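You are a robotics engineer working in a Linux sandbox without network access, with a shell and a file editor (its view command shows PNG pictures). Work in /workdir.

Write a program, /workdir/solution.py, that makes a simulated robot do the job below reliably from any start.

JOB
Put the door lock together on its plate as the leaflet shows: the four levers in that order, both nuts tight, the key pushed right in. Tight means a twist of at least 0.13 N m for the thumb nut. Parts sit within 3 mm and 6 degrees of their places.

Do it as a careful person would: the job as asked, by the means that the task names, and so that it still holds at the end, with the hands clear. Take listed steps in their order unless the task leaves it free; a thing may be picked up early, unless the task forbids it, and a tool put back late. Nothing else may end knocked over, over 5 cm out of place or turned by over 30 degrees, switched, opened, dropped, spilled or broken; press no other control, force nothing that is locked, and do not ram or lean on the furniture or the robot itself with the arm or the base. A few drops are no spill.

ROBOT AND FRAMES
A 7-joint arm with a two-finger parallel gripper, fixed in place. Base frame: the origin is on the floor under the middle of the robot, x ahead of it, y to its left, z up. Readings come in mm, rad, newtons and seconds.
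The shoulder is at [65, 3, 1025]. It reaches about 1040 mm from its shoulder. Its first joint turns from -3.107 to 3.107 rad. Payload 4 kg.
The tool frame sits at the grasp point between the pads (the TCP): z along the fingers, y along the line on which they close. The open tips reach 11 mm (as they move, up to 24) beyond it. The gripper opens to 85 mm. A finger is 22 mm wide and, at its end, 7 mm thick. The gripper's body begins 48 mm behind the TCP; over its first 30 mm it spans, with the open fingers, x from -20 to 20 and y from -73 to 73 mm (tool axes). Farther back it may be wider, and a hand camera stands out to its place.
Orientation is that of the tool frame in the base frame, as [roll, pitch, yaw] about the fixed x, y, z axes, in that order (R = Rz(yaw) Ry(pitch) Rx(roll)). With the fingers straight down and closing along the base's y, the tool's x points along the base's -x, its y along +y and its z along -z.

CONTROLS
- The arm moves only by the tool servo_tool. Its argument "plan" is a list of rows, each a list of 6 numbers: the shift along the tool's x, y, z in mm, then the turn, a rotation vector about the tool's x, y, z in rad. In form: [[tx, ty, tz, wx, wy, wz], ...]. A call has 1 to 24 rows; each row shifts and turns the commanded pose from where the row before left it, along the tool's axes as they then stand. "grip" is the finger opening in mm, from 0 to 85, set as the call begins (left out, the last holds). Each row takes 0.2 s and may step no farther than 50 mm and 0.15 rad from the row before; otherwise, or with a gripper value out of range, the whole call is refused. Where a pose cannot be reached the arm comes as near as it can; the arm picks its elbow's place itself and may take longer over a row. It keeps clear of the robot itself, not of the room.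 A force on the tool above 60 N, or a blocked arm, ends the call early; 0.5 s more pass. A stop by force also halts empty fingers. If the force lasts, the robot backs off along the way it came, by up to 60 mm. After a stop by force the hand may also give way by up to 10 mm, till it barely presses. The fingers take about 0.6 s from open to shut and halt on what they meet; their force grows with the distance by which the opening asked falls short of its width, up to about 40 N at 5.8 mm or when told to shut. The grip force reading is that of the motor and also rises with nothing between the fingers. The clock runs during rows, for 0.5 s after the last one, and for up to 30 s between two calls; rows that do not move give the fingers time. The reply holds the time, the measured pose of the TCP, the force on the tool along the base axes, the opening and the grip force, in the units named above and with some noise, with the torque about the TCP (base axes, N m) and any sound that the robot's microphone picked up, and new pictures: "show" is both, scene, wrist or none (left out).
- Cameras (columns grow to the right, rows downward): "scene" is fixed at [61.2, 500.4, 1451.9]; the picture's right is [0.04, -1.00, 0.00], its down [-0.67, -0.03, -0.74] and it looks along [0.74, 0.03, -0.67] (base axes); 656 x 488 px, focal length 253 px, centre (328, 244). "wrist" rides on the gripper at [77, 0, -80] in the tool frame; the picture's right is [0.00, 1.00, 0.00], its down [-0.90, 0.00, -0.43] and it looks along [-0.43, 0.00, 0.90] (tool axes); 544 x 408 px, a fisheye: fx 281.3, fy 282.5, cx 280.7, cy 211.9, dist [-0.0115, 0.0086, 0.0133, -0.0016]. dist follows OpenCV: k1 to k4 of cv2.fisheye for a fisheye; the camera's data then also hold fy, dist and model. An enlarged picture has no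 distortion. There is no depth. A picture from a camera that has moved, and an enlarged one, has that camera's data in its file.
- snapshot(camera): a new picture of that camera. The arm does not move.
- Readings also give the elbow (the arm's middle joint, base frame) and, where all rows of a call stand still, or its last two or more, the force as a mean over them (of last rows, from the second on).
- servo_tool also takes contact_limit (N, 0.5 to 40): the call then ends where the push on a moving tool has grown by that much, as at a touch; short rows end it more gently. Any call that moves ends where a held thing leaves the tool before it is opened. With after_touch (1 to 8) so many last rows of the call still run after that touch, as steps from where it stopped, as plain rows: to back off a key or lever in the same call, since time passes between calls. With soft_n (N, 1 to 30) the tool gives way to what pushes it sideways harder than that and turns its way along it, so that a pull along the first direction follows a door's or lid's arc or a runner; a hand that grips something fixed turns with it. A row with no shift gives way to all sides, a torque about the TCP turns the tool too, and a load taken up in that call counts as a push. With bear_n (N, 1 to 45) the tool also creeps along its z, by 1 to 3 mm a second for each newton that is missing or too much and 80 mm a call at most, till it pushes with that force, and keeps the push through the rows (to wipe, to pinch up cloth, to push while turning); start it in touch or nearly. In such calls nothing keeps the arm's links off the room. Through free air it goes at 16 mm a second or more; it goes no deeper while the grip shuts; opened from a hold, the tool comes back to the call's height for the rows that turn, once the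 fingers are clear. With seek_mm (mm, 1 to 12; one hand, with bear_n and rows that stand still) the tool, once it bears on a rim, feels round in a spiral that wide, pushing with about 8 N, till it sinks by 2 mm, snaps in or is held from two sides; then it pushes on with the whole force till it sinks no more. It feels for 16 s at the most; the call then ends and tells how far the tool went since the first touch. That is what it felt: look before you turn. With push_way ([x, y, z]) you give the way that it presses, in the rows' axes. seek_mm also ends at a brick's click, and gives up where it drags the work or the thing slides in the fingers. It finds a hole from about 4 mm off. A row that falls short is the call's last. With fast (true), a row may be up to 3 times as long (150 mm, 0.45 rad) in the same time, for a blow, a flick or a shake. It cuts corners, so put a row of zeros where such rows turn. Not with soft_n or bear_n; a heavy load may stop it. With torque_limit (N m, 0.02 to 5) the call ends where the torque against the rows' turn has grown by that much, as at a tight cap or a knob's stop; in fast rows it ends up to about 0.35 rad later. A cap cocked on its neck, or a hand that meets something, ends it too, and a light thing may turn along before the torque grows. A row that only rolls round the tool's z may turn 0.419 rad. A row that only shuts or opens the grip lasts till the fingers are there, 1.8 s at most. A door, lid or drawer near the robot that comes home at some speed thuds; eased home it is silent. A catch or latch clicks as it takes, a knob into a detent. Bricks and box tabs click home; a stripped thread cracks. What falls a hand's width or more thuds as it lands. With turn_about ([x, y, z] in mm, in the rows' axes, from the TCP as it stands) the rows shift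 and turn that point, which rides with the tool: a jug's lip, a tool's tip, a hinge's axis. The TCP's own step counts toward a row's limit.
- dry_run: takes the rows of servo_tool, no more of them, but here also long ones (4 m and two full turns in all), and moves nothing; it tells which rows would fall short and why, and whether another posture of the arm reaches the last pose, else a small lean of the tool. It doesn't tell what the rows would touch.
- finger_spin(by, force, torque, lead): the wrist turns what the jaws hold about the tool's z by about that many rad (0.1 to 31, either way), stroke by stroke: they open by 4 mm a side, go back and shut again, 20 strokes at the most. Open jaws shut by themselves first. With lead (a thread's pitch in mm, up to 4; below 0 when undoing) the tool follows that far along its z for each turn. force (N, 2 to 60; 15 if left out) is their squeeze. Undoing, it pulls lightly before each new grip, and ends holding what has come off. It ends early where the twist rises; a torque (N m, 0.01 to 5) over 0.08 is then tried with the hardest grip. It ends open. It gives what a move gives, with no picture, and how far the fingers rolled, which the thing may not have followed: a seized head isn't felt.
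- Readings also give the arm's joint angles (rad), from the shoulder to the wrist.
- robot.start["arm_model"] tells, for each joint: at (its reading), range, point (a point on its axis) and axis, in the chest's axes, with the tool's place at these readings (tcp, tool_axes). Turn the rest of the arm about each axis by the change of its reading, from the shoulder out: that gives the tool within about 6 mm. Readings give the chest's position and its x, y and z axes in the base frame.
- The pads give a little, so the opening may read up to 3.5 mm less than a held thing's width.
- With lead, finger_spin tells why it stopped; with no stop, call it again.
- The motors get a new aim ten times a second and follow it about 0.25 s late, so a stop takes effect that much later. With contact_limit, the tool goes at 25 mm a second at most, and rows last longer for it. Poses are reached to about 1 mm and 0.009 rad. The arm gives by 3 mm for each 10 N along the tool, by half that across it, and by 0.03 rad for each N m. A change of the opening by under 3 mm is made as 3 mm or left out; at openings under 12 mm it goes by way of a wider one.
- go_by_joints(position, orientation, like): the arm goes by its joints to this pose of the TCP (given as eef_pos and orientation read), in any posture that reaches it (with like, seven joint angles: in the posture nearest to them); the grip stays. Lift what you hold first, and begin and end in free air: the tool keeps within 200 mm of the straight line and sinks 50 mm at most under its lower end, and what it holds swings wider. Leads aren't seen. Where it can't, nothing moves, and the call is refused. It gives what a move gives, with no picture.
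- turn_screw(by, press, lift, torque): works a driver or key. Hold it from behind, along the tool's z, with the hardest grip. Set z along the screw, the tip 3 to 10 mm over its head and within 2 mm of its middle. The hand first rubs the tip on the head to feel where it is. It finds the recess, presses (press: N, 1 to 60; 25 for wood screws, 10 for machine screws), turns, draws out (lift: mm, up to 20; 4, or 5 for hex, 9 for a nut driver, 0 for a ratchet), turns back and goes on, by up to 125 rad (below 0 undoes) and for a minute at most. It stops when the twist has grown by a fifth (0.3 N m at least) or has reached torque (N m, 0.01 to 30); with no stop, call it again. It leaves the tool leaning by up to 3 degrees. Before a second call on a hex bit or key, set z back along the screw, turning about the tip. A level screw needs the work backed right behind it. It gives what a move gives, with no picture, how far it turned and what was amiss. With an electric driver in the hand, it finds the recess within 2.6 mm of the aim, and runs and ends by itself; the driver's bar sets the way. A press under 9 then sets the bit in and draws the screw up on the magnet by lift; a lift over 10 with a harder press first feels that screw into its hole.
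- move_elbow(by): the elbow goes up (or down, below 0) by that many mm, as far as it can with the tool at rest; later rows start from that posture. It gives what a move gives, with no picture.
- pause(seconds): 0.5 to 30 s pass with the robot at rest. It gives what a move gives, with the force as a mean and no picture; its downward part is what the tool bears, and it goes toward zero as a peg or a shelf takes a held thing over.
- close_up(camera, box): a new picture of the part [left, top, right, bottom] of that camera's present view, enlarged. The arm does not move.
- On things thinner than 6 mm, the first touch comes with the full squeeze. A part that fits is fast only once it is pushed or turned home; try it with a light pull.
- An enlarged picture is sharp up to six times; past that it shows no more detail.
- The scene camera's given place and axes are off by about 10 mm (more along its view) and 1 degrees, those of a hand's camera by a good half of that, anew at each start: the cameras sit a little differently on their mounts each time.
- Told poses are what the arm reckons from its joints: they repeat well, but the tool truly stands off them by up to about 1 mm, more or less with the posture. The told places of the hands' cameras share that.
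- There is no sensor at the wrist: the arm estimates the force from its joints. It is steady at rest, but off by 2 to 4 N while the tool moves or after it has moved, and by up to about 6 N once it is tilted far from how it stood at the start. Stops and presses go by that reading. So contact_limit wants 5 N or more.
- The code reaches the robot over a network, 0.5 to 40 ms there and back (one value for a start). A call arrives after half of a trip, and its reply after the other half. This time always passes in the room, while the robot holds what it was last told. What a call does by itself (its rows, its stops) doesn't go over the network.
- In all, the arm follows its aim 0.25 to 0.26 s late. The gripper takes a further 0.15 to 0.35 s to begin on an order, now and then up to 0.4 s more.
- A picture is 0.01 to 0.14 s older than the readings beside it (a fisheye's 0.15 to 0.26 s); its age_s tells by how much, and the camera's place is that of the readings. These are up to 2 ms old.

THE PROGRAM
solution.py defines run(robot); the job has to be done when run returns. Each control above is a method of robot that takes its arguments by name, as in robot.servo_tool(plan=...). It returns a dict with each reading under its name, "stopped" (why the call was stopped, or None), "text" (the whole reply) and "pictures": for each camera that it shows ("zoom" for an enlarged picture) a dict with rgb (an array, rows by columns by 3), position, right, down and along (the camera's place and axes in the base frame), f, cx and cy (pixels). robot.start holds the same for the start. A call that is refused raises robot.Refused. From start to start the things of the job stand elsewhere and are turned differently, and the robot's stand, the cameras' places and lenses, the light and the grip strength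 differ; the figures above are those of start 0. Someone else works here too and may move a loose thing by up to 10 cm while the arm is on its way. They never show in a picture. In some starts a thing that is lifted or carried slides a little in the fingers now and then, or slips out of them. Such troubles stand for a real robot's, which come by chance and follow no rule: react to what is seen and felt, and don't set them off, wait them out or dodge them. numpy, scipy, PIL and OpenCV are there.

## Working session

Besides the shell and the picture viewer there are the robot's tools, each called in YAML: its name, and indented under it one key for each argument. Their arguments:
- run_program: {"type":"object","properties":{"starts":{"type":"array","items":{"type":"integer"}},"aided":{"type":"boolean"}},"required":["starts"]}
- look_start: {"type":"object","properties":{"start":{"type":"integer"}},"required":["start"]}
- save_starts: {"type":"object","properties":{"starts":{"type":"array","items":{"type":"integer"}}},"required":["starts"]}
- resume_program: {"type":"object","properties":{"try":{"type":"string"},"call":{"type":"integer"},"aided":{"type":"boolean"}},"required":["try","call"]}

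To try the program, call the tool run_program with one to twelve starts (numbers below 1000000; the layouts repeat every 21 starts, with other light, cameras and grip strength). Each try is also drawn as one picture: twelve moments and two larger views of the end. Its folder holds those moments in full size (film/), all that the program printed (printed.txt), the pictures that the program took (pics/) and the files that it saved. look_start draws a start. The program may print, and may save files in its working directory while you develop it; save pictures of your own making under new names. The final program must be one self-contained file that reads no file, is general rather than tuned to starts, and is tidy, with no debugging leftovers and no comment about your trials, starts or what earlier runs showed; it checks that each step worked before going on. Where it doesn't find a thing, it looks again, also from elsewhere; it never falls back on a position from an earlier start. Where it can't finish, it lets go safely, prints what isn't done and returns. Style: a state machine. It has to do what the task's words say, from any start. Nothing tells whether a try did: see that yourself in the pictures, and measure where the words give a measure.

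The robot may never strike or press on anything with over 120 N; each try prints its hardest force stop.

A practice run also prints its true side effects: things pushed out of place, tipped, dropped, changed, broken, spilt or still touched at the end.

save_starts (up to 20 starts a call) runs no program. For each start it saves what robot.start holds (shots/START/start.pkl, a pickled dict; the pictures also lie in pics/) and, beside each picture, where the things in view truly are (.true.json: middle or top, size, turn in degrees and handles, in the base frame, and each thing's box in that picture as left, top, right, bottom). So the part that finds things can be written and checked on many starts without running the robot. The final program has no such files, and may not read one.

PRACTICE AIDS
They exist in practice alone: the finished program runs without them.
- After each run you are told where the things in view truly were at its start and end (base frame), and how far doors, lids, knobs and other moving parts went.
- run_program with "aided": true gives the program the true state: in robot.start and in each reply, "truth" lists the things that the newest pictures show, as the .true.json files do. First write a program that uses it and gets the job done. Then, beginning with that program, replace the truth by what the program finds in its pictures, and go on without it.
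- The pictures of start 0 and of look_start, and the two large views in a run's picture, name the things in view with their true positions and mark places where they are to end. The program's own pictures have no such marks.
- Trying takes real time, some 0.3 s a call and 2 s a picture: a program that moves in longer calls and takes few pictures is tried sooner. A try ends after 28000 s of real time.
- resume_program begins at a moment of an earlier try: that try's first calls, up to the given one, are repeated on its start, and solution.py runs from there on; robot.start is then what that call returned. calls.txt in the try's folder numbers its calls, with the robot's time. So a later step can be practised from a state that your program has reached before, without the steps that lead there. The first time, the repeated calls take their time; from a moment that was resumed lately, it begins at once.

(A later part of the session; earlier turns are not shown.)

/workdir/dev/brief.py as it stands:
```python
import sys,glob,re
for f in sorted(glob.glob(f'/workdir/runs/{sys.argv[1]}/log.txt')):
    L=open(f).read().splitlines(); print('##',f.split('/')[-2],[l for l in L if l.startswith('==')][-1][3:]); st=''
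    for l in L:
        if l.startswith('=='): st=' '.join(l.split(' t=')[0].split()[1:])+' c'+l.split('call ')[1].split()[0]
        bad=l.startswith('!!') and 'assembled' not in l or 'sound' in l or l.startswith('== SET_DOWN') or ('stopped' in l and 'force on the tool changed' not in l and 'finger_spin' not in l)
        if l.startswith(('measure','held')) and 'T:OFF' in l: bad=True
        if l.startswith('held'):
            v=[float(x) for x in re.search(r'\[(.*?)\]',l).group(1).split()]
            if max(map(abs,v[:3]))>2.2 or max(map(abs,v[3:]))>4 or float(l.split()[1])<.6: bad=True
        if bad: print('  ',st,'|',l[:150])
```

```bash
cd /workdir && ls runs | tail -3 && python3 dev/brief.py '058_*' | cut -c1-220 | head -60; cat dev/debug.py
```

```text
058_start86
058_start87
058_start88
## 058_start76 FINISH  t=1434 call 564 cpu 37
## 058_start77 FINISH  t=1516 call 579 cpu 50
   ALIGN bolt c73 | held 0.82 [ 0.39  0.77 -1.17  0.17  1.02 -0.19] T:OFF d=[-0.3 -0.3  3.3] tilt=1/1 yaw+0
   SET_DOWN black lever c263 | == SET_DOWN black lever t=521 call 263 cpu 23
## 058_start78 FINISH  t=1616 call 608 cpu 38
   SET_DOWN black lever c271 | == SET_DOWN black lever t=499 call 271 cpu 23
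## 058_start79 FINISH  t=1468 call 563 cpu 39
   LOCATE key c526 | measure key 0.86 [264.9 -86.5 -22.3   1.    0.6 179.8] 2 True T:OFF d=[ 4.9  4.8 -0.4] tilt=1/0 yaw-179
## 058_start80 FINISH  t=1529 call 596 cpu 46
   INSERT key c566 | !! insert: the key does not go in
## 058_start81 FINISH  t=1623 call 606 cpu 49
   PICK bolt c59 | !! the bolt seems to have moved
   LOCATE bolt c66 | measure bolt 0.51 [-118.  -198.2  -25.2   -2.7   -0.9  158.4] 2 True T:OFF d=[-8.1 18.2 -1. ] tilt=2/0 yaw+0
   LOCATE bolt c66 | !! locate: the bolt is no longer in its place
   ALIGN left nut c468 | held 1.11 [-0.12 -0.17 -2.74  0.02 -0.39 -0.  ] T:ok d=[-1.6  1.   0.2] tilt=0/0 yaw+0
   LOCATE key c554 | measure key 0.82 [265.5 -85.8 -21.3   0.6   0.4 179.1] 2 True T:OFF d=[3.5 4.1 0.2] tilt=0/0 yaw+179
   INSERT key c576 | !! insert: the key does not go in
## 058_start82 FINISH  t=1441 call 568 cpu 36
   PICK key c512 | !! the key seems to have moved
   CHECK key c552 | !! check: the key does not sit right
   LOCATE key c559 | measure key 0.86 [ -0.4 -11.9  -0.2  -1.9   1.  179.9] 3 True T:OFF d=[3.2 3.8 0.8] tilt=2/2 yaw-179
## 058_start84 FINISH  t=1594 call 623 cpu 37
   SET_DOWN black lever c254 | == SET_DOWN black lever t=491 call 254 cpu 21
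   SET_DOWN black lever c283 | == SET_DOWN black lever t=548 call 283 cpu 22
   INSERT left nut c497 | !! insert: the left nut does not go in
   LOCATE key c580 | measure key 0.94 [264.9 -86.1 -21.9   0.5   0.2 179.7] 2 True T:OFF d=[ 3.7  5.  -0.3] tilt=0/0 yaw-179
## 058_start85 FINISH  t=1388 call 583 cpu 56
   INSERT bolt c94 | held 0.56 [ 0.64  0.1  -0.55 -0.28 -1.1  -0.19] T:ok d=[0.5 0.3 0.5] tilt=1/1 yaw+0
   ALIGN black lever c244 |   stopped: servo_tool stopped in row 8: the held thing left the tool; the commanded pose is now the measured one
   ALIGN black lever c244 | !! align: stopped in row 8: the held thing left the tool; the commanded pose is now the measured one
   SET_DOWN black lever c279 | == SET_DOWN black lever t=460 call 279 cpu 32
   ALIGN key c533 | held 0.98 [ 0.36  0.4   4.5  -0.57  0.48 -0.4 ] T:ok d=[-0.1  0.5  1.2] tilt=0/1 yaw+0
   CHECK key c550 | !! check: the key does not sit right
## 058_start86 FINISH  t=1499 call 584 cpu 42
   LOCATE copper lever c194 | measure copper lever 0.81 [-201.1   84.9  -14.    -1.    -1.7   -7.1] 2 True T:OFF d=[-1.2  0.6  2.8] tilt=1/0 yaw+0
   SET_DOWN black lever c274 | == SET_DOWN black lever t=470 call 274 cpu 24
## 058_start87 FINISH  t=1668 call 608 cpu 45
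   PICK cover c405 | !! the cover seems to have moved
   LOCATE cover c411 | measure cover 0.24 [187.3  37.5 -25.4  -5.9   0.1  59.7] 2 False T:OFF d=[ 2.5 55.4 -1.5] tilt=5/0 yaw+0
   LOCATE cover c411 | !! locate: the cover is no longer in its place
   LOCATE key c566 | measure key 0.84 [264.8 -85.8 -21.4   0.6   0.2 179.7] 2 True T:OFF d=[5.  3.3 0.6] tilt=0/0 yaw+179
## 058_start88 FINISH  t=1918 call 721 cpu 238
   SET_DOWN black lever c260 | == SET_DOWN black lever t=492 call 260 cpu 20
   LOCATE key c548 | measure key 0.87 [264.6 -84.9 -21.    0.5  -0.  179.3] 2 True T:OFF d=[2.1 5.2 1.2] tilt=0/0 yaw+179
   ALIGN key c568 |   stopped: servo_tool stopped in row 11: the held thing left the tool; the commanded pose is now the measured one
   ALIGN key c568 |   sound: heard: thud
   ALIGN key c568 | !! align: stopped in row 11: the held thing left the tool; the commanded pose is now the measured one
   LOCATE key c579 | measure key 0.77 [104.9 -44.1 -10.4 -98.9   3.2 149.8] 3 True T:OFF d=[-2.4  1.2  5.8] tilt=98/99 yaw+179
   SET_DOWN key c597 | == SET_DOWN key t=1535 call 597 cpu 61
   SET_DOWN key c597 | held 0.94 [-0.07 -0.17 -1.19 -0.34 -0.03 -0.26] T:OFF d=[-2.1  0.1  6.3] tilt=98/99 yaw+179
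   HUNT key c605 | measure key 0.2 [  97.9  -46.8    0.8 -104.5  -40.7  160.5] 2 True T:OFF d=[ 3.6 28.1 15.2] tilt=100/99 yaw+115
   SET_DOWN key c645 | == SET_DOWN key t=1690 call 645 cpu 148
   SET_DOWN key c645 | held 0.79 [-0.81  0.97  0.66  5.46  0.41 -2.76] T:ok d=[-1.   2.9  1.2] tilt=99/99 yaw+0
   HUNT key c654 | measure key 0.31 [ 76.5 -81.2 -20.3  90.3   8.7  44.2] 2 True T:OFF d=[-13.3  40.3  -6.5] tilt=90/90 yaw-35


# ---- development only
import pickle, os, time, warnings; warnings.simplefilter("ignore")
np.set_printoptions(precision=2, suppress=True, linewidth=200)
_log = open('log.txt', 'w') if not os.environ.get('OFFLINE') else None
_n = [0]
_job = [None]
def note(*a):
    if a[0] == 'STATE':
        job = _job[0] = a[2]; b = job.bench
        a = ('==', a[1], job.step.name if len(b.built) < len(STEPS) else '', 't=%.0f' % job.arm.reply['time'], 'call', _calls[0], 'cpu %.0f' % time.process_time())
        if _log: pickle.dump(dict(state=a[1], call=_calls[0], lock=b.lock, mount=job.arm.mount, told=job.arm.told_mount, start={k: v for k, v in _start[0].items()}if _calls[0]==0 else None, pose=job.arm.pose, opening=job.arm.opening,
                 wood=b.wood, loose=[(t.kind.name, t.pose, t.share, t.fallen) for t in b.loose], built=[(t.kind.name, t.pose) for t in b.built],
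                 carried=b.carried and (b.carried.kind.name, b.carried.pose), part=b.loose.index(job.part) if job.part in b.loose else None,
                 rest={k: v for k, v in vars(job).items() if k not in ('robot', 'arm', 'bench', 'part', 'visits', 'plan')}), open('state_%03d_%s.pkl' % (_calls[0], a[1]), 'wb'))
    print(*[round(float(x), 2) if isinstance(x, (float, np.floating)) else x for x in a], file=_log, flush=True)
def keep(tag, kind, pictures, pose):
    _n[0] += 1
    if _log: pickle.dump((tag, kind and kind.name, [(p.data, p.tool, p.opening, p.mount) for p in pictures], pose), open('keep_%03d_%s.pkl' % (_n[0], tag), 'wb'))
_calls = [0]
_truth = [None]
def truth(kind, pose):
    if not _truth[0]: return ''
    m = carry(pose, kind.middle); same = [t for t in _truth[0] if t['name'].endswith(kind.name) and 'knurled' not in t['name'] and t['name'] not in ('hex key', 'allen key')]
    if not same: return 'T:none'
    t = min(same, key=lambda t: np.linalg.norm(m - t['centre'])); d = m - t['centre']
    return 'T:%s d=%s tilt=%d/%d yaw%+d' % ('ok' if np.linalg.norm(d) < 3 + 1.5 * (kind is KEY) else 'OFF', d.round(1), angle_between(pose[:3, 2], UP), t['tilt'], 0 if kind.is_round else wrap(heading(pose) - t['yaw']))
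_start = [None]
class _Counted:
    def __init__(s, r): s._r = r; s.start = r.start; s.Refused = r.Refused
    def __getattr__(s, k):
        def f(**kw):
            out = getattr(s._r, k)(**kw); _calls[0] += 1
            if out.get('truth'): _truth[0] = out['truth']
            if out.get('stopped'): note('  stopped:', k, out['stopped'])
            for line in out['text'].splitlines():
                if any(w in line for w in ('sound', 'heard', 'thud', 'click', 'microphone')): note('  sound:', line)
            if 'left the tool' in (out.get('stopped') or ''): note('  DROP at', _job[0].bench.show(shift(*out['eef_pos']))[:3], out['grip_width'])
            return out
        return f
_print = print
def print(*a, **k):
    if 'file' not in k and _log: _print('!!', *a, file=_log, flush=True)
    _print(*a, **k)
RESUME = None
def restore(job, d):
    b = job.bench; K = {k.name: k for k in KINDS}
    job.arm.mount = d['mount']; job.arm.told_mount = d['told']; b.settle_on(d['lock'])
    b.wood = d["wood"] if "wood" in d else b.overlook()[1].wood; b.loose = [Thing(K[k], *p) for k, *p in d["loose"]]; b.built = [Thing(K[k], p, np.inf) for k, p in d["built"]]
    b.carried = d['carried'] and Thing(K[d['carried'][0]], d['carried'][1])
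    vars(job).update({k: v for k, v in d['rest'].items() if k not in ('setbacks', 'visits')}); job.part = None if d['part'] is None else b.loose[d['part']]
def run(robot):
    _start[0] = robot.start
    r = _Counted(robot)
    if RESUME:
        r.start, d = pickle.loads(__import__('base64').b64decode(RESUME))
        _start[0] = r.start
        job = Job(r); job.arm.note(robot.start); restore(job, d)
        _calls[0] = d['call']
        job.run(State[d['state']])
    else:
        Job(r).run()
INJECT = {}
import random
_rnd = random.Random(0)
_follow = Arm.follow
def _dropping_follow(self, poses, **options):
    job = _job[0]
    if INJECT and job and job.bench.carried and len(poses) > 3 and not options and INJECT.get(job.step.name, 0) > 0:
        INJECT[job.step.name] -= 1
        _rnd.seed(int(abs(_start[0]['eef_pos'][0] * 10)) + _calls[0])
        n = _rnd.choice([_rnd.randrange(1, len(poses)), _rnd.randrange(len(poses) * 2 // 3, len(poses))])
        _follow(self, poses[:n])
        note('  INJECTED drop at', job.bench.show(self.pose @ job.bench.carried.pose))
        _follow(self, poses[n:n + 2], grip=float(min(85, job.width + 12)))
        self.grip(max(0, job.width - 9) if job.width > 22 else 0)
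        return True
    return _follow(self, poses, **options)
Arm.follow = _dropping_follow
FLIP = set()
STOP_AFTER = 99
_seating, _set_down, _locate = Job.seating, Job.set_down, Job.locate
_rests = {k: k.rests for k in KINDS}
def _flip_locate(self):
    if len(self.bench.built) >= STOP_AFTER: return State.FINISH
    if self.step.name in FLIP: self.step.kind.rests = ((FLIPPED, 75), (UPRIGHT, 45)); self.visits[State.SET_DOWN] = 3
    return _locate(self)
def _flip_seating(self, *a, **k):
    return None if self.step.name in FLIP else _seating(self, *a, **k)
def _flip_set_down(self):
    out = _set_down(self)
    if self.step.name in FLIP: self.visits[State.SET_DOWN] = 0
    FLIP.discard(self.step.name); self.step.kind.rests = _rests[self.step.kind]
    return out
Job.seating, Job.set_down, Job.locate = _flip_seating, _flip_set_down, _flip_locate
```

```bash
cd /workdir && cat src/a_geometry.py src/b_models.py
```

```text
"""Assembles the lever door lock on its plate, as its leaflet shows.

The hand camera does the measuring.  The program finds the plate, calibrates the camera's mount on it and
then runs a state machine over the leaflet's steps: find the part, pick it up, measure it in the fingers,
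line it up, put it in, check it.  Lengths are in mm and poses are 4 x 4 matrices in the base frame.
The lock's frame has its origin on top of the steel plate, x toward the bolt's head and y toward the pins.
"""
import collections
import contextlib
import enum
import functools
import heapq
import itertools

import cv2
import numpy as np
from scipy.optimize import least_squares
from scipy.spatial.transform import Rotation

UP = np.array([0.0, 0.0, 1.0])


# ------------------------------------------------------------------------------------------ geometry

def shift(x=0.0, y=0.0, z=0.0):
    pose = np.eye(4)
    pose[:3, 3] = x, y, z
    return pose


def turn(axis, degrees):
    pose = np.eye(4)
    c, s = np.cos(np.radians(degrees)), np.sin(np.radians(degrees))
    i, j = {'x': (1, 2), 'y': (2, 0), 'z': (0, 1)}[axis]
    pose[i, i], pose[i, j], pose[j, i], pose[j, j] = c, -s, s, c
    return pose


def twist(steps):
    """Poses from rows of a shift and a rotation vector."""
    steps = np.asarray(steps, float)
    poses = np.zeros(steps.shape[:-1] + (4, 4))
    poses[..., :3, :3] = Rotation.from_rotvec(steps[..., 3:]).as_matrix()
    poses[..., :3, 3] = steps[..., :3]
    poses[..., 3, 3] = 1
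    return poses


def untwist(pose):
    return np.r_[pose[:3, 3], Rotation.from_matrix(pose[:3, :3]).as_rotvec()]


def inverse(pose):
    out = np.eye(4)
    out[:3, :3] = pose[:3, :3].T
    out[:3, 3] = -pose[:3, :3].T @ pose[:3, 3]
    return out


def carry(pose, points):
    return points @ np.swapaxes(pose[..., :3, :3], -1, -2) + (pose[:3, 3] if pose.ndim == 2 else pose[:, None, :3, 3])


def raised(pose, height):
    return shift(z=height) @ pose


def unit(vectors):
    return vectors / np.maximum(np.linalg.norm(vectors, axis=-1, keepdims=True), 1e-9)


def wrap(degrees):
    return (degrees + 180) % 360 - 180


def angle_between(a, b):
    return np.degrees(np.arccos(np.clip(unit(a) @ unit(b), -1, 1)))


def swing(a, b):
    """The shortest turn that takes direction a to direction b."""
    return twist(np.r_[0, 0, 0, unit(np.cross(a, b)) * np.radians(angle_between(a, b))])


def heading(pose):
    return np.degrees(np.arctan2(pose[1, 0], pose[0, 0]))


DOWN = turn('x', 180)


def swivel(tool):
    """The heading that a tool would have if it were set upright."""
    return heading(swing(tool[:3, 2], -UP) @ tool)


def line(start, goal, step, way_round=0.0):
    """Tool poses on the straight way; of the turns that lead to the goal it makes the one nearest to way_round."""
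    leans = [untwist(swing(-UP, pose[:3, 2])) for pose in (start, goal)]
    angle = way_round + wrap(swivel(goal) - swivel(start) - way_round)
    count = int(np.ceil(max(np.linalg.norm(goal[:3, 3] - start[:3, 3]) / step, 1,
                            (np.linalg.norm(leans[1] - leans[0]) + np.radians(abs(angle))) / 0.13)))
    return [shift(*(start[:3, 3] * (1 - t) + goal[:3, 3] * t)) @ twist(leans[0] * (1 - t) + leans[1] * t)
            @ turn('z', swivel(start) + angle * t) @ DOWN for t in np.arange(1, count + 1) / count]


class Boxes:
    """A set of oriented boxes."""

    def __init__(self, centres=(), halves=(), axes=()):
        self.centres = np.reshape(centres, (-1, 3)).astype(float)
        self.halves = np.reshape(halves, (-1, 3)).astype(float)
        self.axes = np.reshape(axes, (-1, 3, 3)).astype(float)

    @staticmethod
    def of(*spans):
        """From rows of x from, x to, y from, y to, z from, z to."""
        spans = np.reshape(spans, (-1, 3, 2))
        return Boxes(spans.mean(2), np.abs(np.diff(spans, axis=2)) / 2, [np.eye(3)] * len(spans))

    @staticmethod
    def post(x, y, radius, bottom, top):
        """An upright cylinder, as an octagon."""
        slab = Boxes.of((-radius, radius, -0.41 * radius, 0.41 * radius, bottom, top))
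        return sum((slab.at(shift(x, y) @ turn('z', a)) for a in (0, 45, 90, 135)), Boxes())

    def __add__(self, other):
        return Boxes(np.r_[self.centres, other.centres], np.r_[self.halves, other.halves], np.r_[self.axes, other.axes])

    def at(self, pose):
        return Boxes(carry(pose, self.centres), self.halves, pose[:3, :3] @ self.axes)

    def part(self, which):
        return Boxes(self.centres[which], self.halves[which], self.axes[which])

    def grown(self, by):
        return Boxes(self.centres, np.maximum(self.halves + by, 0.01), self.axes)

    def corners(self):
        signs = np.array(list(itertools.product((-1, 1), repeat=3)))
        return (self.centres[:, None] + (signs * self.halves[:, None]) @ self.axes.swapaxes(1, 2)).reshape(-1, 3)

    def gap(self, other, enough=25.0):
        """A lower bound of the distance to the other boxes; below zero where they overlap."""
        if not len(self.centres) or not len(other.centres):
            return enough
        offset = np.einsum('ijk,jkl->ijl', self.centres[:, None] - other.centres, other.axes)
        rough = np.linalg.norm(np.maximum(np.abs(offset) - other.halves, 0), axis=2)
        i, j = np.nonzero(rough - np.linalg.norm(self.halves, axis=1)[:, None] < enough)
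        if not len(i):
            return enough
        mine, theirs = self.axes[i].swapaxes(1, 2), other.axes[j].swapaxes(1, 2)
        ways = unit(np.concatenate([mine, theirs, np.cross(mine[:, :, None], theirs[:, None]).reshape(-1, 9, 3)], 1))
        gaps = (np.abs(ways @ (self.centres[i] - other.centres[j])[..., None])
                - np.abs(ways @ self.axes[i]) @ self.halves[i][..., None]
                - np.abs(ways @ other.axes[j]) @ other.halves[j][..., None])[..., 0]
        gaps[np.linalg.norm(ways, axis=2) < 0.5] = -np.inf
        return min(enough, gaps.max(1).min())

    @property
    def tops(self):
        return self.centres[:, 2] + (np.abs(self.axes[:, 2]) * self.halves).sum(1)

    def floors(self, points):
        """The top of the highest level box under each point."""
        offset = np.einsum('ijk,jkl->ijl', points[:, None] - self.centres, self.axes)
        under = (np.abs(offset[..., :2]) < self.halves[:, :2]).all(2) & (self.tops < points[:, 2:] + 1)
        return np.where(under, self.tops, -1e6).max(1)

    def hide(self, eye, points):
        """Which points lie behind a box, seen from the eye."""
        rays = points - eye
        if not len(rays):
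            return np.zeros(0, bool)
        middle, toward = rays.mean(0), self.centres - eye
        share = np.clip(toward @ middle / (middle @ middle), 0, 1)
        near = self.part(np.linalg.norm(toward - share[:, None] * middle, axis=1)
                         < np.linalg.norm(self.halves, axis=1) + np.linalg.norm(rays - middle, axis=1).max())
        start, way = (eye - near.centres)[:, None] @ near.axes, rays @ near.axes
        way[np.abs(way) < 1e-9] = 1e-9
        middles, spans = (-start / way).T, np.abs(near.halves[:, None] / way).T
        enter, leave = (middles - spans).max(0), (middles + spans).min(0)
        return ((enter < leave) & (enter < 1) & (leave > 0)).any(1)


# -------------------------------------------------------------------------------- shapes of the things

def arc(x, y, radius, start=0, stop=360):
    angles = np.radians(np.linspace(start, stop, max(3, int(abs(stop - start) / 15)) + 1))
    return np.c_[x + radius * np.cos(angles), y + radius * np.sin(angles)]


def circle(x, y, radius):
    return arc(x, y, radius)[:-1]


def slot(left, right, radius):
    return np.r_[arc(right, 0, radius, -90, 90), arc(left, 0, radius, 90, 270)]


def rounded(left, right, half, radius):
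    x, y = (right - radius, left + radius), half - radius
    return np.r_[arc(x[0], y, radius, 0, 90), arc(x[1], y, radius, 90, 180),
                 arc(x[1], -y, radius, 180, 270), arc(x[0], -y, radius, 270, 360)]


def along(outline, spacing):
    """Evenly spaced points of a closed outline, and its direction at each."""
    outline = np.asarray(outline, float)
    sides = np.roll(outline, -1, 0) - outline
    ends = np.r_[0, np.cumsum(np.linalg.norm(sides, axis=1))]
    count = max(12, int(ends[-1] / spacing))
    places = (np.arange(count) + 0.5) * ends[-1] / count
    i = np.searchsorted(ends, places) - 1
    return outline[i] + unit(sides[i]) * (places - ends[i])[:, None], unit(sides[i])


class Shape:
    """The edges of a thing, for finding its pose in pictures; boxes enclose it, and solid ones hide its far edges."""

    def __init__(self, boxes, solid=None):
        self.boxes, self.solid = boxes, boxes if solid is None else solid
        self.points, self.tangents, self.faces, self.sides = (np.zeros((0, 3)) for _ in range(4))
        self.heights, self.bores, self.rods = np.zeros(0), np.zeros(0), []

    def rim(self, outline, z, other_z, hole=False, spacing=1.5, pose=np.eye(4), keep=None):
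        """The edge at height z of a wall that follows a counter-clockwise outline and ends at other_z."""
        flat, way = along(outline, spacing)
        if keep:
            flat, way = flat[keep(*flat.T)], way[keep(*flat.T)]
        count, rotation = len(flat), pose[:3, :3].T
        side = np.c_[way[:, 1], -way[:, 0], np.zeros(count)] * (-1 if hole else 1)
        self.points = np.r_[self.points, carry(pose, np.c_[flat, np.full(count, z)])]
        self.tangents = np.r_[self.tangents, np.c_[way, np.zeros(count)] @ rotation]
        self.faces = np.r_[self.faces, np.tile(UP * np.sign(z - other_z), (count, 1)) @ rotation]
        self.sides = np.r_[self.sides, side @ rotation]
        self.heights = np.r_[self.heights, np.full(count, abs(z - other_z))]
        self.bores = np.r_[self.bores, np.full(count, np.ptp(flat, axis=0).min() if hole else 1e6)]
        return self

    def wall(self, outline, bottom, top, **options):
        return self.rim(outline, top, bottom, **options).rim(outline, bottom, top, **options)

    def rod(self, x, y, radius, bottom, top, spacing=1.5):
        """An upright cylinder, whose outline depends on where it is seen from."""
        self.rods.append((np.array([x, y]), radius, np.arange(bottom + spacing / 2, top, spacing)))
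        return self

    def edges(self, eye):
        """Points, directions and outward normals of the edges that show from the eye, and which are outlines."""
        view = unit(eye - self.points)
        face, side = (view * self.faces).sum(1), (view * self.sides).sum(1)
        through = (side > 0) & (self.heights * (1 - face ** 2) < self.bores * side * -face)
        outline = np.where(face > 0, side * self.heights < 0.1, through & (side * self.heights >= 0.1))
        crease = (face > 0.1) & (side * self.heights > 0.9)
        shown = outline | crease
        outward = np.where((face > 0)[:, None], self.sides, self.faces)
        out = [(self.points[shown], self.tangents[shown], outward[shown], outline[shown])]
        for centre, radius, heights in self.rods:
            toward = eye[:2] - centre
            if np.linalg.norm(toward) < max(2 * radius, 0.2 * abs(eye[2] - heights.mean())):
                continue
            middle, spread = np.arctan2(toward[1], toward[0]), np.arccos(radius / np.linalg.norm(toward))
            for angle in (middle - spread, middle + spread):
                normals = np.tile([np.cos(angle), np.sin(angle), 0], (len(heights), 1))
                points = np.c_[centre + radius * normals[:, :2], heights]
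                out.append((points, np.tile(UP, (len(heights), 1)), normals, np.ones(len(heights), bool)))
        return [np.concatenate(column) for column in zip(*out)]


BENCH = -23.0
BENCH_TOP = ((-261, 450), (-224, 131))
PINS = ((-34.0, 12.5, 3.0, 1.8), (14.0, 12.5, 2.5, 1.25))
STUDS = ((-44.0, -14.0), (44.0, -14.0))
BUSH = (0.0, -12.0)
PIN_TOP, STUD_TOP = 20.7, 34.3
KEY_BLOCK = (265.0, -85.0, -20.0)
BOW = shift(z=55)


def plate_shape():
    boxes = Boxes.of((-88, 88, -50.5, 50.5, BENCH, -2.5), (-70, 58, -34, 34, -2.5, 0)) + Boxes.post(*BUSH, 6.2, 0, 5.3)
    shape = Shape(boxes).wall([(-69.9, -33.7), (57.8, -33.7), (57.8, 33.7), (-69.9, 33.7)], -2.5, 0, spacing=2.5)
    shape.rim(circle(*BUSH, 6.15), 5.3, 0).rim(circle(*BUSH, 3.8), 5.3, 0, hole=True)
    for x, y, radius, tip, top in [pin + (PIN_TOP,) for pin in PINS] + [stud + (3, 1.95, STUD_TOP) for stud in STUDS]:
        shape.rim(circle(x, y, tip), top, top - 30).rod(x, y, radius, 2, top - 3, 3)
        shape.boxes = shape.solid = shape.boxes + Boxes.of((x - radius, x + radius, y - radius, y + radius, 0, top))
    for x, y in itertools.product((-80, 80), (-42, 42)):
        shape.rim(circle(x, y, 3), -1.9, -2.5)
    return shape


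def lever_outlines(belly, gate):
    outer = [(-10, 4), (-10, -4), (-5, -10.5), (20, -10.5), (28, -10.5 - belly), (40, -10.5 - belly), (48, -10.5),
             (65, -10.5), (65, 10.5), (-5, 10.5)]
    return [np.array(outer), circle(0, 0, 3.7), slot(gate, gate + 10, 3.5)]


def lever_shape(belly, gate):
    outer, hole, gate = lever_outlines(belly, gate)
    shape = Shape(Boxes.of((-5, 65, -10.5, 10.5, 0, 3), (-10, -5, -6, 6, 0, 3), (25, 43, -10.5 - belly, -10.5, 0, 3)), Boxes())
    return shape.wall(outer, 0, 3).wall(hole, 0, 3, hole=True, spacing=1).wall(gate, 0, 3, hole=True, spacing=1)


def bolt_shape():
    boxes = Boxes.of((-12.8, 72, -10.4, 10.4, 0, 4), (72, 108.4, -10.4, 10.4, 0, 13))
    shape, outer = Shape(boxes, boxes.part([1])), rounded(-12.8, 108.4, 10.3, 1.5)
    shape.rim(outer, 0, 4).rim(outer, 3.9, 0, keep=lambda x, y: x < 71).rim(rounded(72.3, 107.8, 10.1, 1.5), 12.6, 4)
    for outline in (slot(-3, 3, 3.7), slot(45, 51, 3.3)):
        shape.wall(outline, 0, 3.9, hole=True, spacing=1)
    return shape


def cover_shape():
    shape = Shape(Boxes.of((-57, 57, -29, 29, 0, 25)))
    shape.rim(rounded(-57, 57, 29, 3), 25, 0, spacing=2.5)
    shape.rim(rounded(-57, 57, 29, 1), 0, 25, spacing=2.5, keep=lambda x, y: (x < 55) | (y < 0))
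    keyhole = np.r_[arc(*BUSH, 4.2, -57, 237), arc(0, -20.7, 2.3, 180, 360)]
    for outline in [circle(*stud, 3.6) for stud in STUDS] + [keyhole]:
        shape.rim(outline, 25, 24.9, hole=True, spacing=0.7)
    for trim in (-0.45, 0.45):
        shape.rim(rounded(-54 - trim, 54 + trim, 26 + trim, 3 + trim), 25.3, 25.25, spacing=4)
    return shape


def sleeve_shape():
    shape = Shape(Boxes.post(0, 0, 7, 0, 22)).wall(circle(0, 0, 6.9), 0, 22, spacing=1).rod(0, 0, 6.9, 0, 22, 1)
    return shape.wall(circle(0, 0, 3.4), 0, 22, hole=True, spacing=0.7)


def nut_shape():
    body = Boxes.post(0, 0, 9.55, 0, 13.5)
    shape = Shape(body + Boxes.of((-3, 3, -3, 3, 13.5, 16)), body)
    shape.rim(circle(0, 0, 3.2), 0, 0.05, hole=True, spacing=0.6).rim(circle(0, 0, 8.7), 0, 0.05, spacing=1.5)
    return shape.rim(circle(0, 0, 9.55), 1, 2, spacing=1).rim(circle(0, 0, 9.55), 13.1, 1, spacing=1).rod(0, 0, 9.45, 1, 13.1, 1)


def key_shape():
    bow, side, end = BOW @ turn('x', 90), turn('z', 90) @ turn('x', 90), turn('x', 90)
    boxes = Boxes.of((-13, 13, -1.7, 1.7, 48, 62), (-9, 9, -1.7, 1.7, 43, 67), (-3.3, 3.3, -3.3, 3.3, 0, 43), (-1.5, 1.5, -10, 0, 7, 17.5),
                     (-4.5, 4.5, -4.5, 4.5, 40, 43))
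    solid = Boxes.of((-9, 9, -2.2, 2.2, 44, 53), (-2, 2, -10.4, 0, 6.6, 17.9)) + Boxes.post(0, 0, 5.3, 39.5, 43.5) + Boxes.post(0, 0, 3.7, 1, 40)
    shape = Shape(boxes, solid).wall(rounded(-13, 13, 12, 10), -1.6, 1.6, pose=bow, spacing=1, keep=lambda x, y: y > -11.5)
    shape.wall(circle(0, 3, 4.2), -1.6, 1.6, pose=bow, hole=True, spacing=1)
    shape.wall([(-9.9, 7), (-3.4, 7), (-3.4, 17.5), (-9.9, 17.5)], -1.5, 1.5, pose=side, spacing=0.7, keep=lambda x, y: abs(x + 6.7) < 3.1)
    shape.rim([(-1.5, 7), (1.5, 7), (1.5, 17.5), (-1.5, 17.5)], 9.9, 3.4, pose=end, spacing=0.5)
    return shape.wall(circle(0, 0, 5), 40, 43, spacing=1).rim(circle(0, 0, 2.2), 0, 5, spacing=0.7).rod(0, 0, 3.35, 2, 39, 1)


def furniture():
    """What stands round the plate, in the lock's frame: bench, sill, leaflets, racks, key block and drawers."""
    rails = [(x - 4, x + 4, -139, 90, BENCH, BENCH + 8) for x in (-205, -155)]
    rails += [(x - 4, x + 4, -149, -108, BENCH, BENCH + 8) for x in (-33, 39)]
    floors = [(-209, -151, -139, 90, BENCH, BENCH + 1.5), (-37, 43, -149, -108, BENCH, BENCH + 1.5)]
    fixed = [(-900, 1200, -228, 140, BENCH - 40, BENCH - 0.7), (-280, 1200, 134, 400, BENCH, 87), (-280, 1200, 118, 400, 68, 87)]
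    others = [(243, 287, -108, -64, BENCH, BENCH + 30)] + [(329, 700, y - 21, y + 21, BENCH, BENCH + 89) for y in (-56, 54)]
    leaflets = Boxes.of((-220, 900, 0, 60, 0, 330)).at(shift(0, 122, 87) @ turn('x', -24))
    return Boxes.of(*rails, *floors, *fixed, *others) + leaflets


def finger_reach(opening):
    """How far the fingertips stand beyond the TCP."""
    return np.sqrt(57.1 ** 2 - (opening / 2 - 6.2) ** 2) - 33.1


def fingers(opening, least=None):
    """The fingers at this opening, or all the room that they sweep down to the least opening."""
    least = opening if least is None else least
    inner, outer, tip, root = least / 2, opening / 2, finger_reach(least), finger_reach(opening)
    one = Boxes.of((-11, 11, inner, outer + 7, root - 38, tip), (-8, 8, outer + 7, outer + 13, root - 42, tip - 7),
                   (-19.5, 19.5, inner, outer + 31, root - 58, tip - 39),
                   (-20, 20, 6 + inner / 2, 54 + outer / 2, -62, root - 58), (-20, 20, 0, 66 + outer / 4, -97, -62))
    return one + one.at(turn('z', 180))


@functools.lru_cache(maxsize=None)
def padded_hand(opening, least, sideways, ahead=0.0, behind=3.0):
    """The hand with some air round it: a little at the fingertips and more farther back."""
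    both = fingers(opening, least)
    return (both.part([0, 1, 5, 6]).grown((sideways, sideways, ahead)) + both.part([2, 3, 4, 7, 8, 9]).grown(behind)
            + WRIST.grown(4 + 2 * sideways))


def slack(width):
    """The opening that lets go of a thing of this width."""
    return min(85, max(width + 8, 15))


def open_hand(width, sideways, ahead):
    return padded_hand(slack(width), width, sideways, ahead)


WRIST = (Boxes.of((-19, 19, -25, 25, -65, -51), (-57, -30, -18, 18, -125, -87), (38, 101, -13, 13, -128, -86),
                  (38, 82, -50, 50, -177, -142), (-48, 48, -60, 60, -360, -255)) + Boxes.post(0, 0, 39, -260, -103))
SHUT_HAND = padded_hand(0, 0, 0.5, -1.5)
PLATE = plate_shape()
```

```bash
cd /workdir && cat src/c_vision.py
```

```text
# -------------------------------------------------------------------------------------------- seeing

class Picture:
    """A picture of the hand camera, with the tool's pose and the fingers' opening at that moment."""

    def __init__(self, data, tool, opening, mount):
        self.data, self.tool, self.opening, self.mount = data, tool, opening, mount
        self.rgb = np.ascontiguousarray(data['rgb'])
        self.size = np.array(self.rgb.shape[1::-1])
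        self.image = cv2.GaussianBlur(np.sqrt(self.rgb.astype(np.float32) * 255), (0, 0), 0.8)
        self.hand = (fingers(opening).grown(0.8) + WRIST.part(slice(0, 1))).at(tool)

    @property
    def camera(self):
        return self.tool @ self.mount

    def project(self, points, camera=None):
        """Pixels of points in the base frame."""
        camera = self.camera if camera is None else camera
        local = (points - camera[:3, 3]) @ camera[:3, :3]
        data = self.data
        if data.get('model') == 'fisheye':
            radius = np.maximum(np.hypot(local[..., 0], local[..., 1]), 1e-9)
            angle = np.minimum(np.arctan2(radius, local[..., 2]), 1.6)
            scale = angle * np.polyval(np.r_[np.array(data['dist'])[::-1], 1], angle ** 2) / radius
        else:
            scale = 1 / np.maximum(local[..., 2], 1.0)
        return local[..., :2] * scale[..., None] * (data['f'], data.get('fy', data['f'])) + (data['cx'], data['cy'])

    def inside(self, pixels, border=3):
        within = ((pixels > border) & (pixels < self.size - 1 - border)).all(-1)
        if self.data.get('model') == 'fisheye':
            within &= np.linalg.norm(pixels - (self.data['cx'], self.data['cy']), axis=-1) < 1.05 * self.data['f']
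        return within

    def shows(self, points, blockers=Boxes()):
        return self.inside(self.project(points)) & ~(self.hand + blockers).hide(self.camera[:3, 3], points)

    def pixels_per_mm(self, point):
        return self.data['f'] / np.linalg.norm(point - self.camera[:3, 3])

    def edges_of(self, shape, pose, blockers):
        """The shape's edges that should show here, in the shape's own frame."""
        eye = carry(inverse(pose), self.camera[:3, 3])
        points, tangents, outward, outline = shape.edges(eye)
        shown = self.shows(carry(pose, points), blockers) & ~shape.solid.grown(-0.7).hide(eye, points + 0.5 * outward)
        return points[shown], tangents[shown], outward[shown], outline[shown]

    def normals(self, points, tangents):
        pixels = self.project(points)
        way = unit(self.project(points + 0.1 * tangents) - pixels)
        return pixels, np.stack([-way[..., 1], way[..., 0]], -1)

    def nearest_edges(self, pixels, normals, span):
        """How far along each normal the clearest edge lies, and whether there is one."""
        steps = np.arange(-span - 1, span + 1.01, 0.5)
        profile = sample(self.image, pixels[:, None] + steps[:, None] * normals[:, None])
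        slope = np.linalg.norm(profile[:, 2:] - profile[:, :-2], axis=2)
        peaks = (slope[:, 1:-1] >= slope[:, :-2]) & (slope[:, 1:-1] >= slope[:, 2:])
        best = (peaks * np.sqrt(slope[:, 1:-1]) * (1 - 0.6 * (steps[2:-2] / (span + 1)) ** 2)).argmax(1)
        rows = np.arange(len(pixels))
        before, peak, after = (slope[rows, best + k] for k in range(3))
        offset = steps[best + 2] + 0.25 * np.clip((before - after) / np.minimum(before - 2 * peak + after, -1e-6), -2, 2)
        return offset, peaks[rows, best] & (peak > 3.0)

    def tint_of(self, shape, pose, blockers):
        """The colour that shows just inside the shape's outline."""
        points, _, outward, outline = self.edges_of(shape, pose, blockers)
        pixels = self.project(carry(pose, points[outline] - 1.3 * outward[outline]))
        return np.median(tint(sample(self.rgb, pixels[None])[0]), 0) if outline.any() else np.full(3, np.inf)

    def bore_at(self, pose, blockers):
        """Above zero if a dark bore shows in the underside of a nut in this pose, below if none does, zero if it is out of sight."""
        axis, ring = np.outer(np.linspace(-1, 1, 9), UP), np.c_[circle(0, 0, 6), np.zeros(24)]
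        if unit(pose[:3, 3] - self.camera[:3, 3]) @ pose[:3, 2] < 0.15 or not self.shows(carry(pose, axis), blockers).all():
            return 0.0
        bore, face = (sample(self.image, self.project(carry(pose, points))[None])[0].sum(1) for points in (axis, ring))
        return 0.82 - bore.min() / np.median(face)

    def edge_maps(self, zoom):
        """How clearly an edge across each of eight directions shows near each pixel of a smaller copy."""
        image = cv2.resize(self.image, None, fx=zoom, fy=zoom, interpolation=cv2.INTER_AREA)
        dx, dy = cv2.Sobel(image, -1, 1, 0, scale=0.125), cv2.Sobel(image, -1, 0, 1, scale=0.125)
        xx, xy, yy = (dx * dx).sum(2), (dx * dy).sum(2), (dy * dy).sum(2)
        maps = []
        for angle in np.arange(8) * np.pi / 8:
            c, s = np.cos(angle), np.sin(angle)
            power = np.maximum(c * c * xx + 2 * c * s * xy + s * s * yy, 0).astype(np.float32)
            clear = power / (power + 16) * (power / (xx + yy + 1e-6)) ** 3
            maps.append(cv2.GaussianBlur(cv2.dilate(clear, np.ones((2, 2), np.uint8)), (0, 0), 0.8))
        return np.array(maps)

    def search(self, shape, poses, radius, blockers=Boxes()):
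        """Slides each pose over its level plane to where the picture's edges suit it best; gives (score, pose) for each."""
        zoom = min(1.0, 1.3 / self.pixels_per_mm(poses[0][:3, 3]))
        reach = int(np.ceil(radius * 1.3))
        maps = np.pad(self.edge_maps(zoom), ((0, 0), (reach, reach + 1), (reach, reach + 1)))
        windows = np.lib.stride_tricks.sliding_window_view(maps, (2 * reach + 1,) * 2, axis=(1, 2))
        found = []
        for pose in poses:
            points, tangents, _, outline = self.edges_of(shape, pose, blockers)
            if outline.sum() < 12:
                found.append((0.0, pose))
                continue
            pixels, normals = self.normals(carry(pose, points[outline]), tangents[outline] @ pose[:3, :3].T)
            way = np.round(np.arctan2(normals[:, 1], normals[:, 0]) * 8 / np.pi).astype(int) % 8
            columns, rows = np.round((pixels + 0.5) * zoom).astype(int).T
            scores = windows[way, rows, columns].mean(0)
            best = np.array(np.unravel_index(scores.argmax(), scores.shape))[::-1] - reach
            middle = carry(pose, points.mean(0))
            slopes = (self.project(middle + np.eye(3)[:2]) - self.project(middle)) * zoom
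            found.append((float(scores.max()), shift(*np.linalg.solve(slopes.T, best)) @ pose))
        return found


def best_of(scored):
    return max(scored, key=lambda item: item[0])


def sample(image, pixels):
    pixels = pixels.astype(np.float32)
    return cv2.remap(image, pixels[..., 0], pixels[..., 1], cv2.INTER_LINEAR, borderMode=cv2.BORDER_REPLICATE)


def fit_edges(shape, pictures, poses_at, prior, spans, blockers=Boxes(), start=None):
    """Moves a shape until its edges lie on those of the pictures.

    poses_at(x) gives the shape's pose for each picture and the camera's mount, for unknowns x that are expected
    within prior of zero.  Returns x and the share of the shape's outline that was found in place, with a little
    more for its inner edges.
    """
    x, share = np.zeros(len(prior)) if start is None else start, 0.0
    for span in spans:
        poses, mount = poses_at(x)
        matches, weight, outlines = [], [], []
        for index, (picture, pose) in enumerate(zip(pictures, poses)):
            picture.mount = mount
            points, tangents, _, outline = picture.edges_of(shape, pose, blockers)
            if len(points):
                scale = picture.pixels_per_mm(pose[:3, 3])
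                pixels, normals = picture.normals(carry(pose, points), tangents @ pose[:3, :3].T)
                offset, found = picture.nearest_edges(pixels, normals, max(1.5, span * scale))
                matches.append((index, points, pixels + offset[:, None] * normals, normals / scale))
                weight.extend(found * np.where(outline, 1.0, 0.5))
                outlines.extend(outline)
        if sum(outlines) < 20:
            return x, 0.0

        def misses(x):
            poses, mount = poses_at(x)
            return np.concatenate([((pictures[i].project(carry(poses[i], points), pictures[i].tool @ mount) - targets)
                                    * normals).sum(1) for i, points, targets, normals in matches])

        weight, miss, step = np.array(weight), misses(x), np.zeros(len(x))
        slopes = np.stack([(misses(x + nudge) - miss) / 1e-3 for nudge in np.diag(prior * 1e-3)], 1)
        for _ in range(6):
            trust = weight / (1 + ((miss + slopes @ step) / max(0.12, span / 4)) ** 2) / 0.6 ** 2
            step = -np.linalg.solve(slopes.T @ (slopes * trust[:, None]) + np.eye(len(x)),
                                    slopes.T @ (miss * trust) + x / prior)
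        x = x + step * prior
        placed, outlines = (np.abs(miss + slopes @ step) < max(0.3, span / 2)) & (weight > 0), np.array(outlines)
        share = placed[outlines].mean() + 0.15 * placed[~outlines].sum() / max((~outlines).sum(), 15)
    return x, share


def fit_pose(shape, pictures, pose, prior, spans=(2.5, 2.0, 1.5, 1.0, 0.6, 0.5), blockers=Boxes(), pivot=None, start=None):
    """The shape's pose near the given one, and how well it fits.

    prior holds the expected errors in mm and degrees, in the pivot's axes or else in the shape's own.  As the arm's
    told pose is a little off in each posture, every further picture may be shifted slightly against the first.
    """
    mount, pivot = pictures[0].mount, pose @ shift(*shape.points.mean(0)) if pivot is None else pivot
    prior = np.r_[prior[:3], np.radians(prior[3:]), np.full(3 * len(pictures) - 3, 0.4)]

    def poses_at(x):
        first = pivot @ twist(x[:6]) @ inverse(pivot) @ pose
        return [first] + [shift(*offset) @ first for offset in x[6:].reshape(-1, 3)], mount

    x, share = fit_edges(shape, pictures, poses_at, prior, spans, blockers, start)
    return poses_at(x)[0][0], share


def fit_mount(pictures, lock, mount):
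    """The plate's pose and the camera's mount that suit all the pictures, from rough ones, and how well they fit.

    The plate is first sought in each picture by itself, as the told mount may be too far off to go by nearest edges.
    """
    prior, marks = np.r_[12, 12, 8, 0.004, 0.004, 0.05, 6, 6, 12, 0.01, 0.01, 0.01], PLATE.boxes.part([1]).corners()
    spins = [lock @ turn('z', angle) for angle in np.arange(-6, 7, 1.5)]
    seen = [picture.project(carry(best_of(picture.search(PLATE, spins, 35))[1], marks)) for picture in pictures]

    def poses_at(x):
        return [lock @ twist(x[:6])] * len(pictures), mount @ twist(x[6:])

    def misses(x):
        poses, mount = poses_at(x)
        errors = [picture.project(carry(poses[0], marks), picture.tool @ mount) - pixels for picture, pixels in zip(pictures, seen)]
        return np.r_[np.ravel(errors) / 4, x / prior]

    rough = least_squares(misses, np.zeros(12), x_scale=prior, loss='soft_l1').x
    x, share = fit_edges(PLATE, pictures, poses_at, prior, (5, 4, 3, 2, 1.5, 1, 0.6, 0.5), start=rough)
    return poses_at(x)[0][0], poses_at(x)[1], share


def fit_held(shape, picture, pose, pinch, blockers):
    """The pose of a part that may have sunk in the fingers or swung about the pinch, as (share, pose)."""
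    def doubt(slide):
        return np.abs(slide) @ (0.03, 0.02, 0.01, 0, 0.2, 0)

    slides = [np.r_[0, aside, sink, 0, np.radians(angle), 0] for aside, sink, angle in
              itertools.product((0, 3, -3), (0, 3, -3, 6, 9, 12), (0, 5, -5, 10, -10, 16, -16, 23, -23, 31, -31, 40, -40))]
    best = 0.0, pose
    for slide in sorted(slides, key=doubt):
        if best[0] > 1.08 - doubt(slide):
            break
        fit, share = fit_pose(shape, [picture], pose, (2.5, 1, 5, 1, 15, 1), blockers=blockers, pivot=pinch, start=slide)
        best = best_of([best, (share - doubt(untwist(inverse(pinch) @ fit @ inverse(pose) @ pinch)), fit)])
    return best


class TopView:
    """A picture laid flat on a level plane: frame is the plane's pose, area its x and y ranges."""

    def __init__(self, picture, frame, area, scale, blockers=Boxes()):
        self.frame, self.area, self.scale, self.eye = frame, area, scale, picture.camera[:3, 3]
        x, y = np.meshgrid(np.arange(area[0], area[1], 1 / scale), np.arange(area[2], area[3], 1 / scale))
        points = carry(frame, np.stack([x, y, 0 * x], -1))
        self.rgb = sample(picture.rgb, picture.project(points)).astype(np.float32)
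        sparse = points[::4, ::4]
        shown = picture.shows(sparse.reshape(-1, 3), blockers + picture.hand.grown(1.5)).reshape(sparse.shape[:2])
        self.valid = np.repeat(np.repeat(shown, 4, 0), 4, 1)[:x.shape[0], :x.shape[1]].astype(np.float32)

    def stamp(self, outlines, degrees, size, grow=0.0):
        """A mask of the first outline less the others, turned about its origin."""
        masks = []
        for outline in outlines:
            points = np.asarray(outline) @ turn('z', degrees)[:2, :2].T * self.scale + size
            masks.append(cv2.fillPoly(np.zeros((2 * size + 1,) * 2, np.uint8), [np.round(points * 16).astype(np.int32)], 1, shift=4))
        mask = masks[0] * (sum(masks[1:]) == 0)
        disc = cv2.getStructuringElement(cv2.MORPH_ELLIPSE, (2 * int(round(abs(grow) * self.scale)) + 1,) * 2)
        return (cv2.dilate if grow > 0 else cv2.erode)(mask.astype(np.uint8), disc).astype(np.float32)

    def mean_under(self, values, mask):
        """The mean of the values under the mask at each place, and the share of the mask that is in view."""
        seen = cv2.filter2D(self.valid, -1, mask, borderType=cv2.BORDER_CONSTANT)
        total = cv2.filter2D(values * self.valid, -1, mask, borderType=cv2.BORDER_CONSTANT)
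        return total / np.maximum(seen, 1), seen / mask.sum()

    def peaks(self, scores, angles, least, apart, most):
        """The best places of a score map, as (score, pose)."""
        found, scores = [], scores.copy()
        while len(found) < most and scores.max() > least:
            row, column = np.unravel_index(scores.argmax(), scores.shape)
            place = shift(self.area[0] + column / self.scale, self.area[2] + row / self.scale)
            found.append((float(scores[row, column]), self.frame @ place @ turn('z', angles[row, column])))
            cv2.circle(scores, (int(column), int(row)), int(apart * self.scale), -1, -1)
        return found


def plate_candidates(picture, height):
    """Places where a grey rectangle of the plate's size lies within a wooden frame, the likeliest first."""
    view = TopView(picture, shift(z=height), (-500, 950, -950, 950), 0.4)
    grey = np.clip(np.log((view.rgb[..., 2] + 4) / (view.rgb[..., 0] + 4)), -1, 0.4)
    steel, board = [rounded(-64, 64, 34, 1)], [rounded(-82, 82, 50, 1), rounded(-67, 67, 37, 1)]
    scores, angles = np.full(grey.shape, -1, np.float32), np.zeros(grey.shape)
    for degrees in range(0, 180, 6):
        score, seen = 0, 1
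        for sign, mask in ((1, view.stamp(steel, degrees, 42, -3)), (-1, view.stamp(board, degrees, 42))):
            mean, share = view.mean_under(grey, mask)
            score = score + sign * mean - np.sqrt(np.maximum(view.mean_under(grey ** 2, mask)[0] - mean ** 2, 0))
            seen = np.minimum(seen, share)
        better = (score > scores) & (seen > 0.6)
        scores[better], angles[better] = score[better], degrees
    return view.peaks(scores, angles, 0.15, 80, 3)


def tint(rgb):
    """Red against green, blue against green, and brightness, as logarithms."""
    red, green, blue = np.moveaxis(np.log(rgb + 4.0), -1, 0)
    return np.stack([red - green, blue - green, green], -1)


class BenchView(TopView):
    """The bench from above, at the level of what lies on it, with the tint of its wood."""

    def __init__(self, picture, lock):
        level, eye = 12, carry(inverse(lock), picture.camera[:3, 3])
        bench = eye[:2, None] + (np.array(BENCH_TOP) - eye[:2, None]) * (1 - level / (eye[2] - BENCH))
        super().__init__(picture, raised(lock, BENCH + level), bench.ravel(), 0.5)
        self.tints = tint(self.rgb)
        self.wood = np.median(self.tints[self.valid > 0], 0) if self.valid.any() else np.zeros(3)

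    def candidates(self, kind, least, most):
        """Places that have a kind's colour in the kind's outline, as (score, pose)."""
        likeness = (self.valid / (1 + kind.mismatch(self.tints - self.wood) ** 4)).astype(np.float32)
        scores, angles = np.zeros(likeness.shape, np.float32), np.zeros(likeness.shape)
        size = int((np.abs(kind.outline).max() + 22) * self.scale)
        for degrees in [0] if kind.is_round else range(0, 180, 10):
            inner = self.stamp([kind.outline], degrees, size, -2)
            outer = self.stamp([kind.outline], degrees, size, 14) - self.stamp([kind.outline], degrees, size, 6)
            score = cv2.filter2D(likeness, -1, inner / inner.sum() - outer / outer.sum(), borderType=cv2.BORDER_CONSTANT)
            angles[score > scores] = degrees
            scores = np.maximum(score, scores)
        return self.peaks(scores, angles, least, np.abs(kind.outline).max() + 10, most)


def locate(kind, pictures, guesses, radius, blockers, prior):
    """The pose near one of the guesses that suits the pictures best, as (share, pose).

    Of two poses that fit equally well it takes the one that accounts for more edges, and rather the upright one.
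    """
    blockers = blockers.part(np.linalg.norm(blockers.centres - guesses[0][:3, 3], axis=1) < 250)
    searches = [picture.search(kind.shape, guesses, radius, blockers) for picture in pictures]
    fits, tried = [], []
    for found in sorted(zip(*searches), key=lambda found: -sum(score for score, _ in found)):
        pose = found[0][1]
        if any(np.linalg.norm(untwist(inverse(other) @ pose)[3:]) < 0.14 for other in tried):
            continue
        tried.append(pose)
        middle = carry(pose, kind.middle)
        normal, target = 1e-3 * np.eye(3), 1e-3 * middle
        for picture, (_, seen) in zip(pictures, found):
            ray = unit(carry(seen, kind.middle) - picture.camera[:3, 3])
            across = np.eye(3) - np.outer(ray, ray)
            normal, target = normal + across, target + across @ picture.camera[:3, 3]
        pose = shift(*(np.linalg.solve(normal, target) - middle)) @ pose
        pose, share = fit_pose(kind.shape, pictures, pose, prior, blockers=blockers)
        count = sum(picture.edges_of(kind.shape, pose, blockers)[3].sum() for picture in pictures)
        fits.append((share + 0.35 * np.log(count + 1) + 0.02 * pose[2, 2], share, pose))
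        if len(tried) > max(5, np.sqrt(len(guesses)) / 2.5):
            break
    return best_of(fits)[1:]
```

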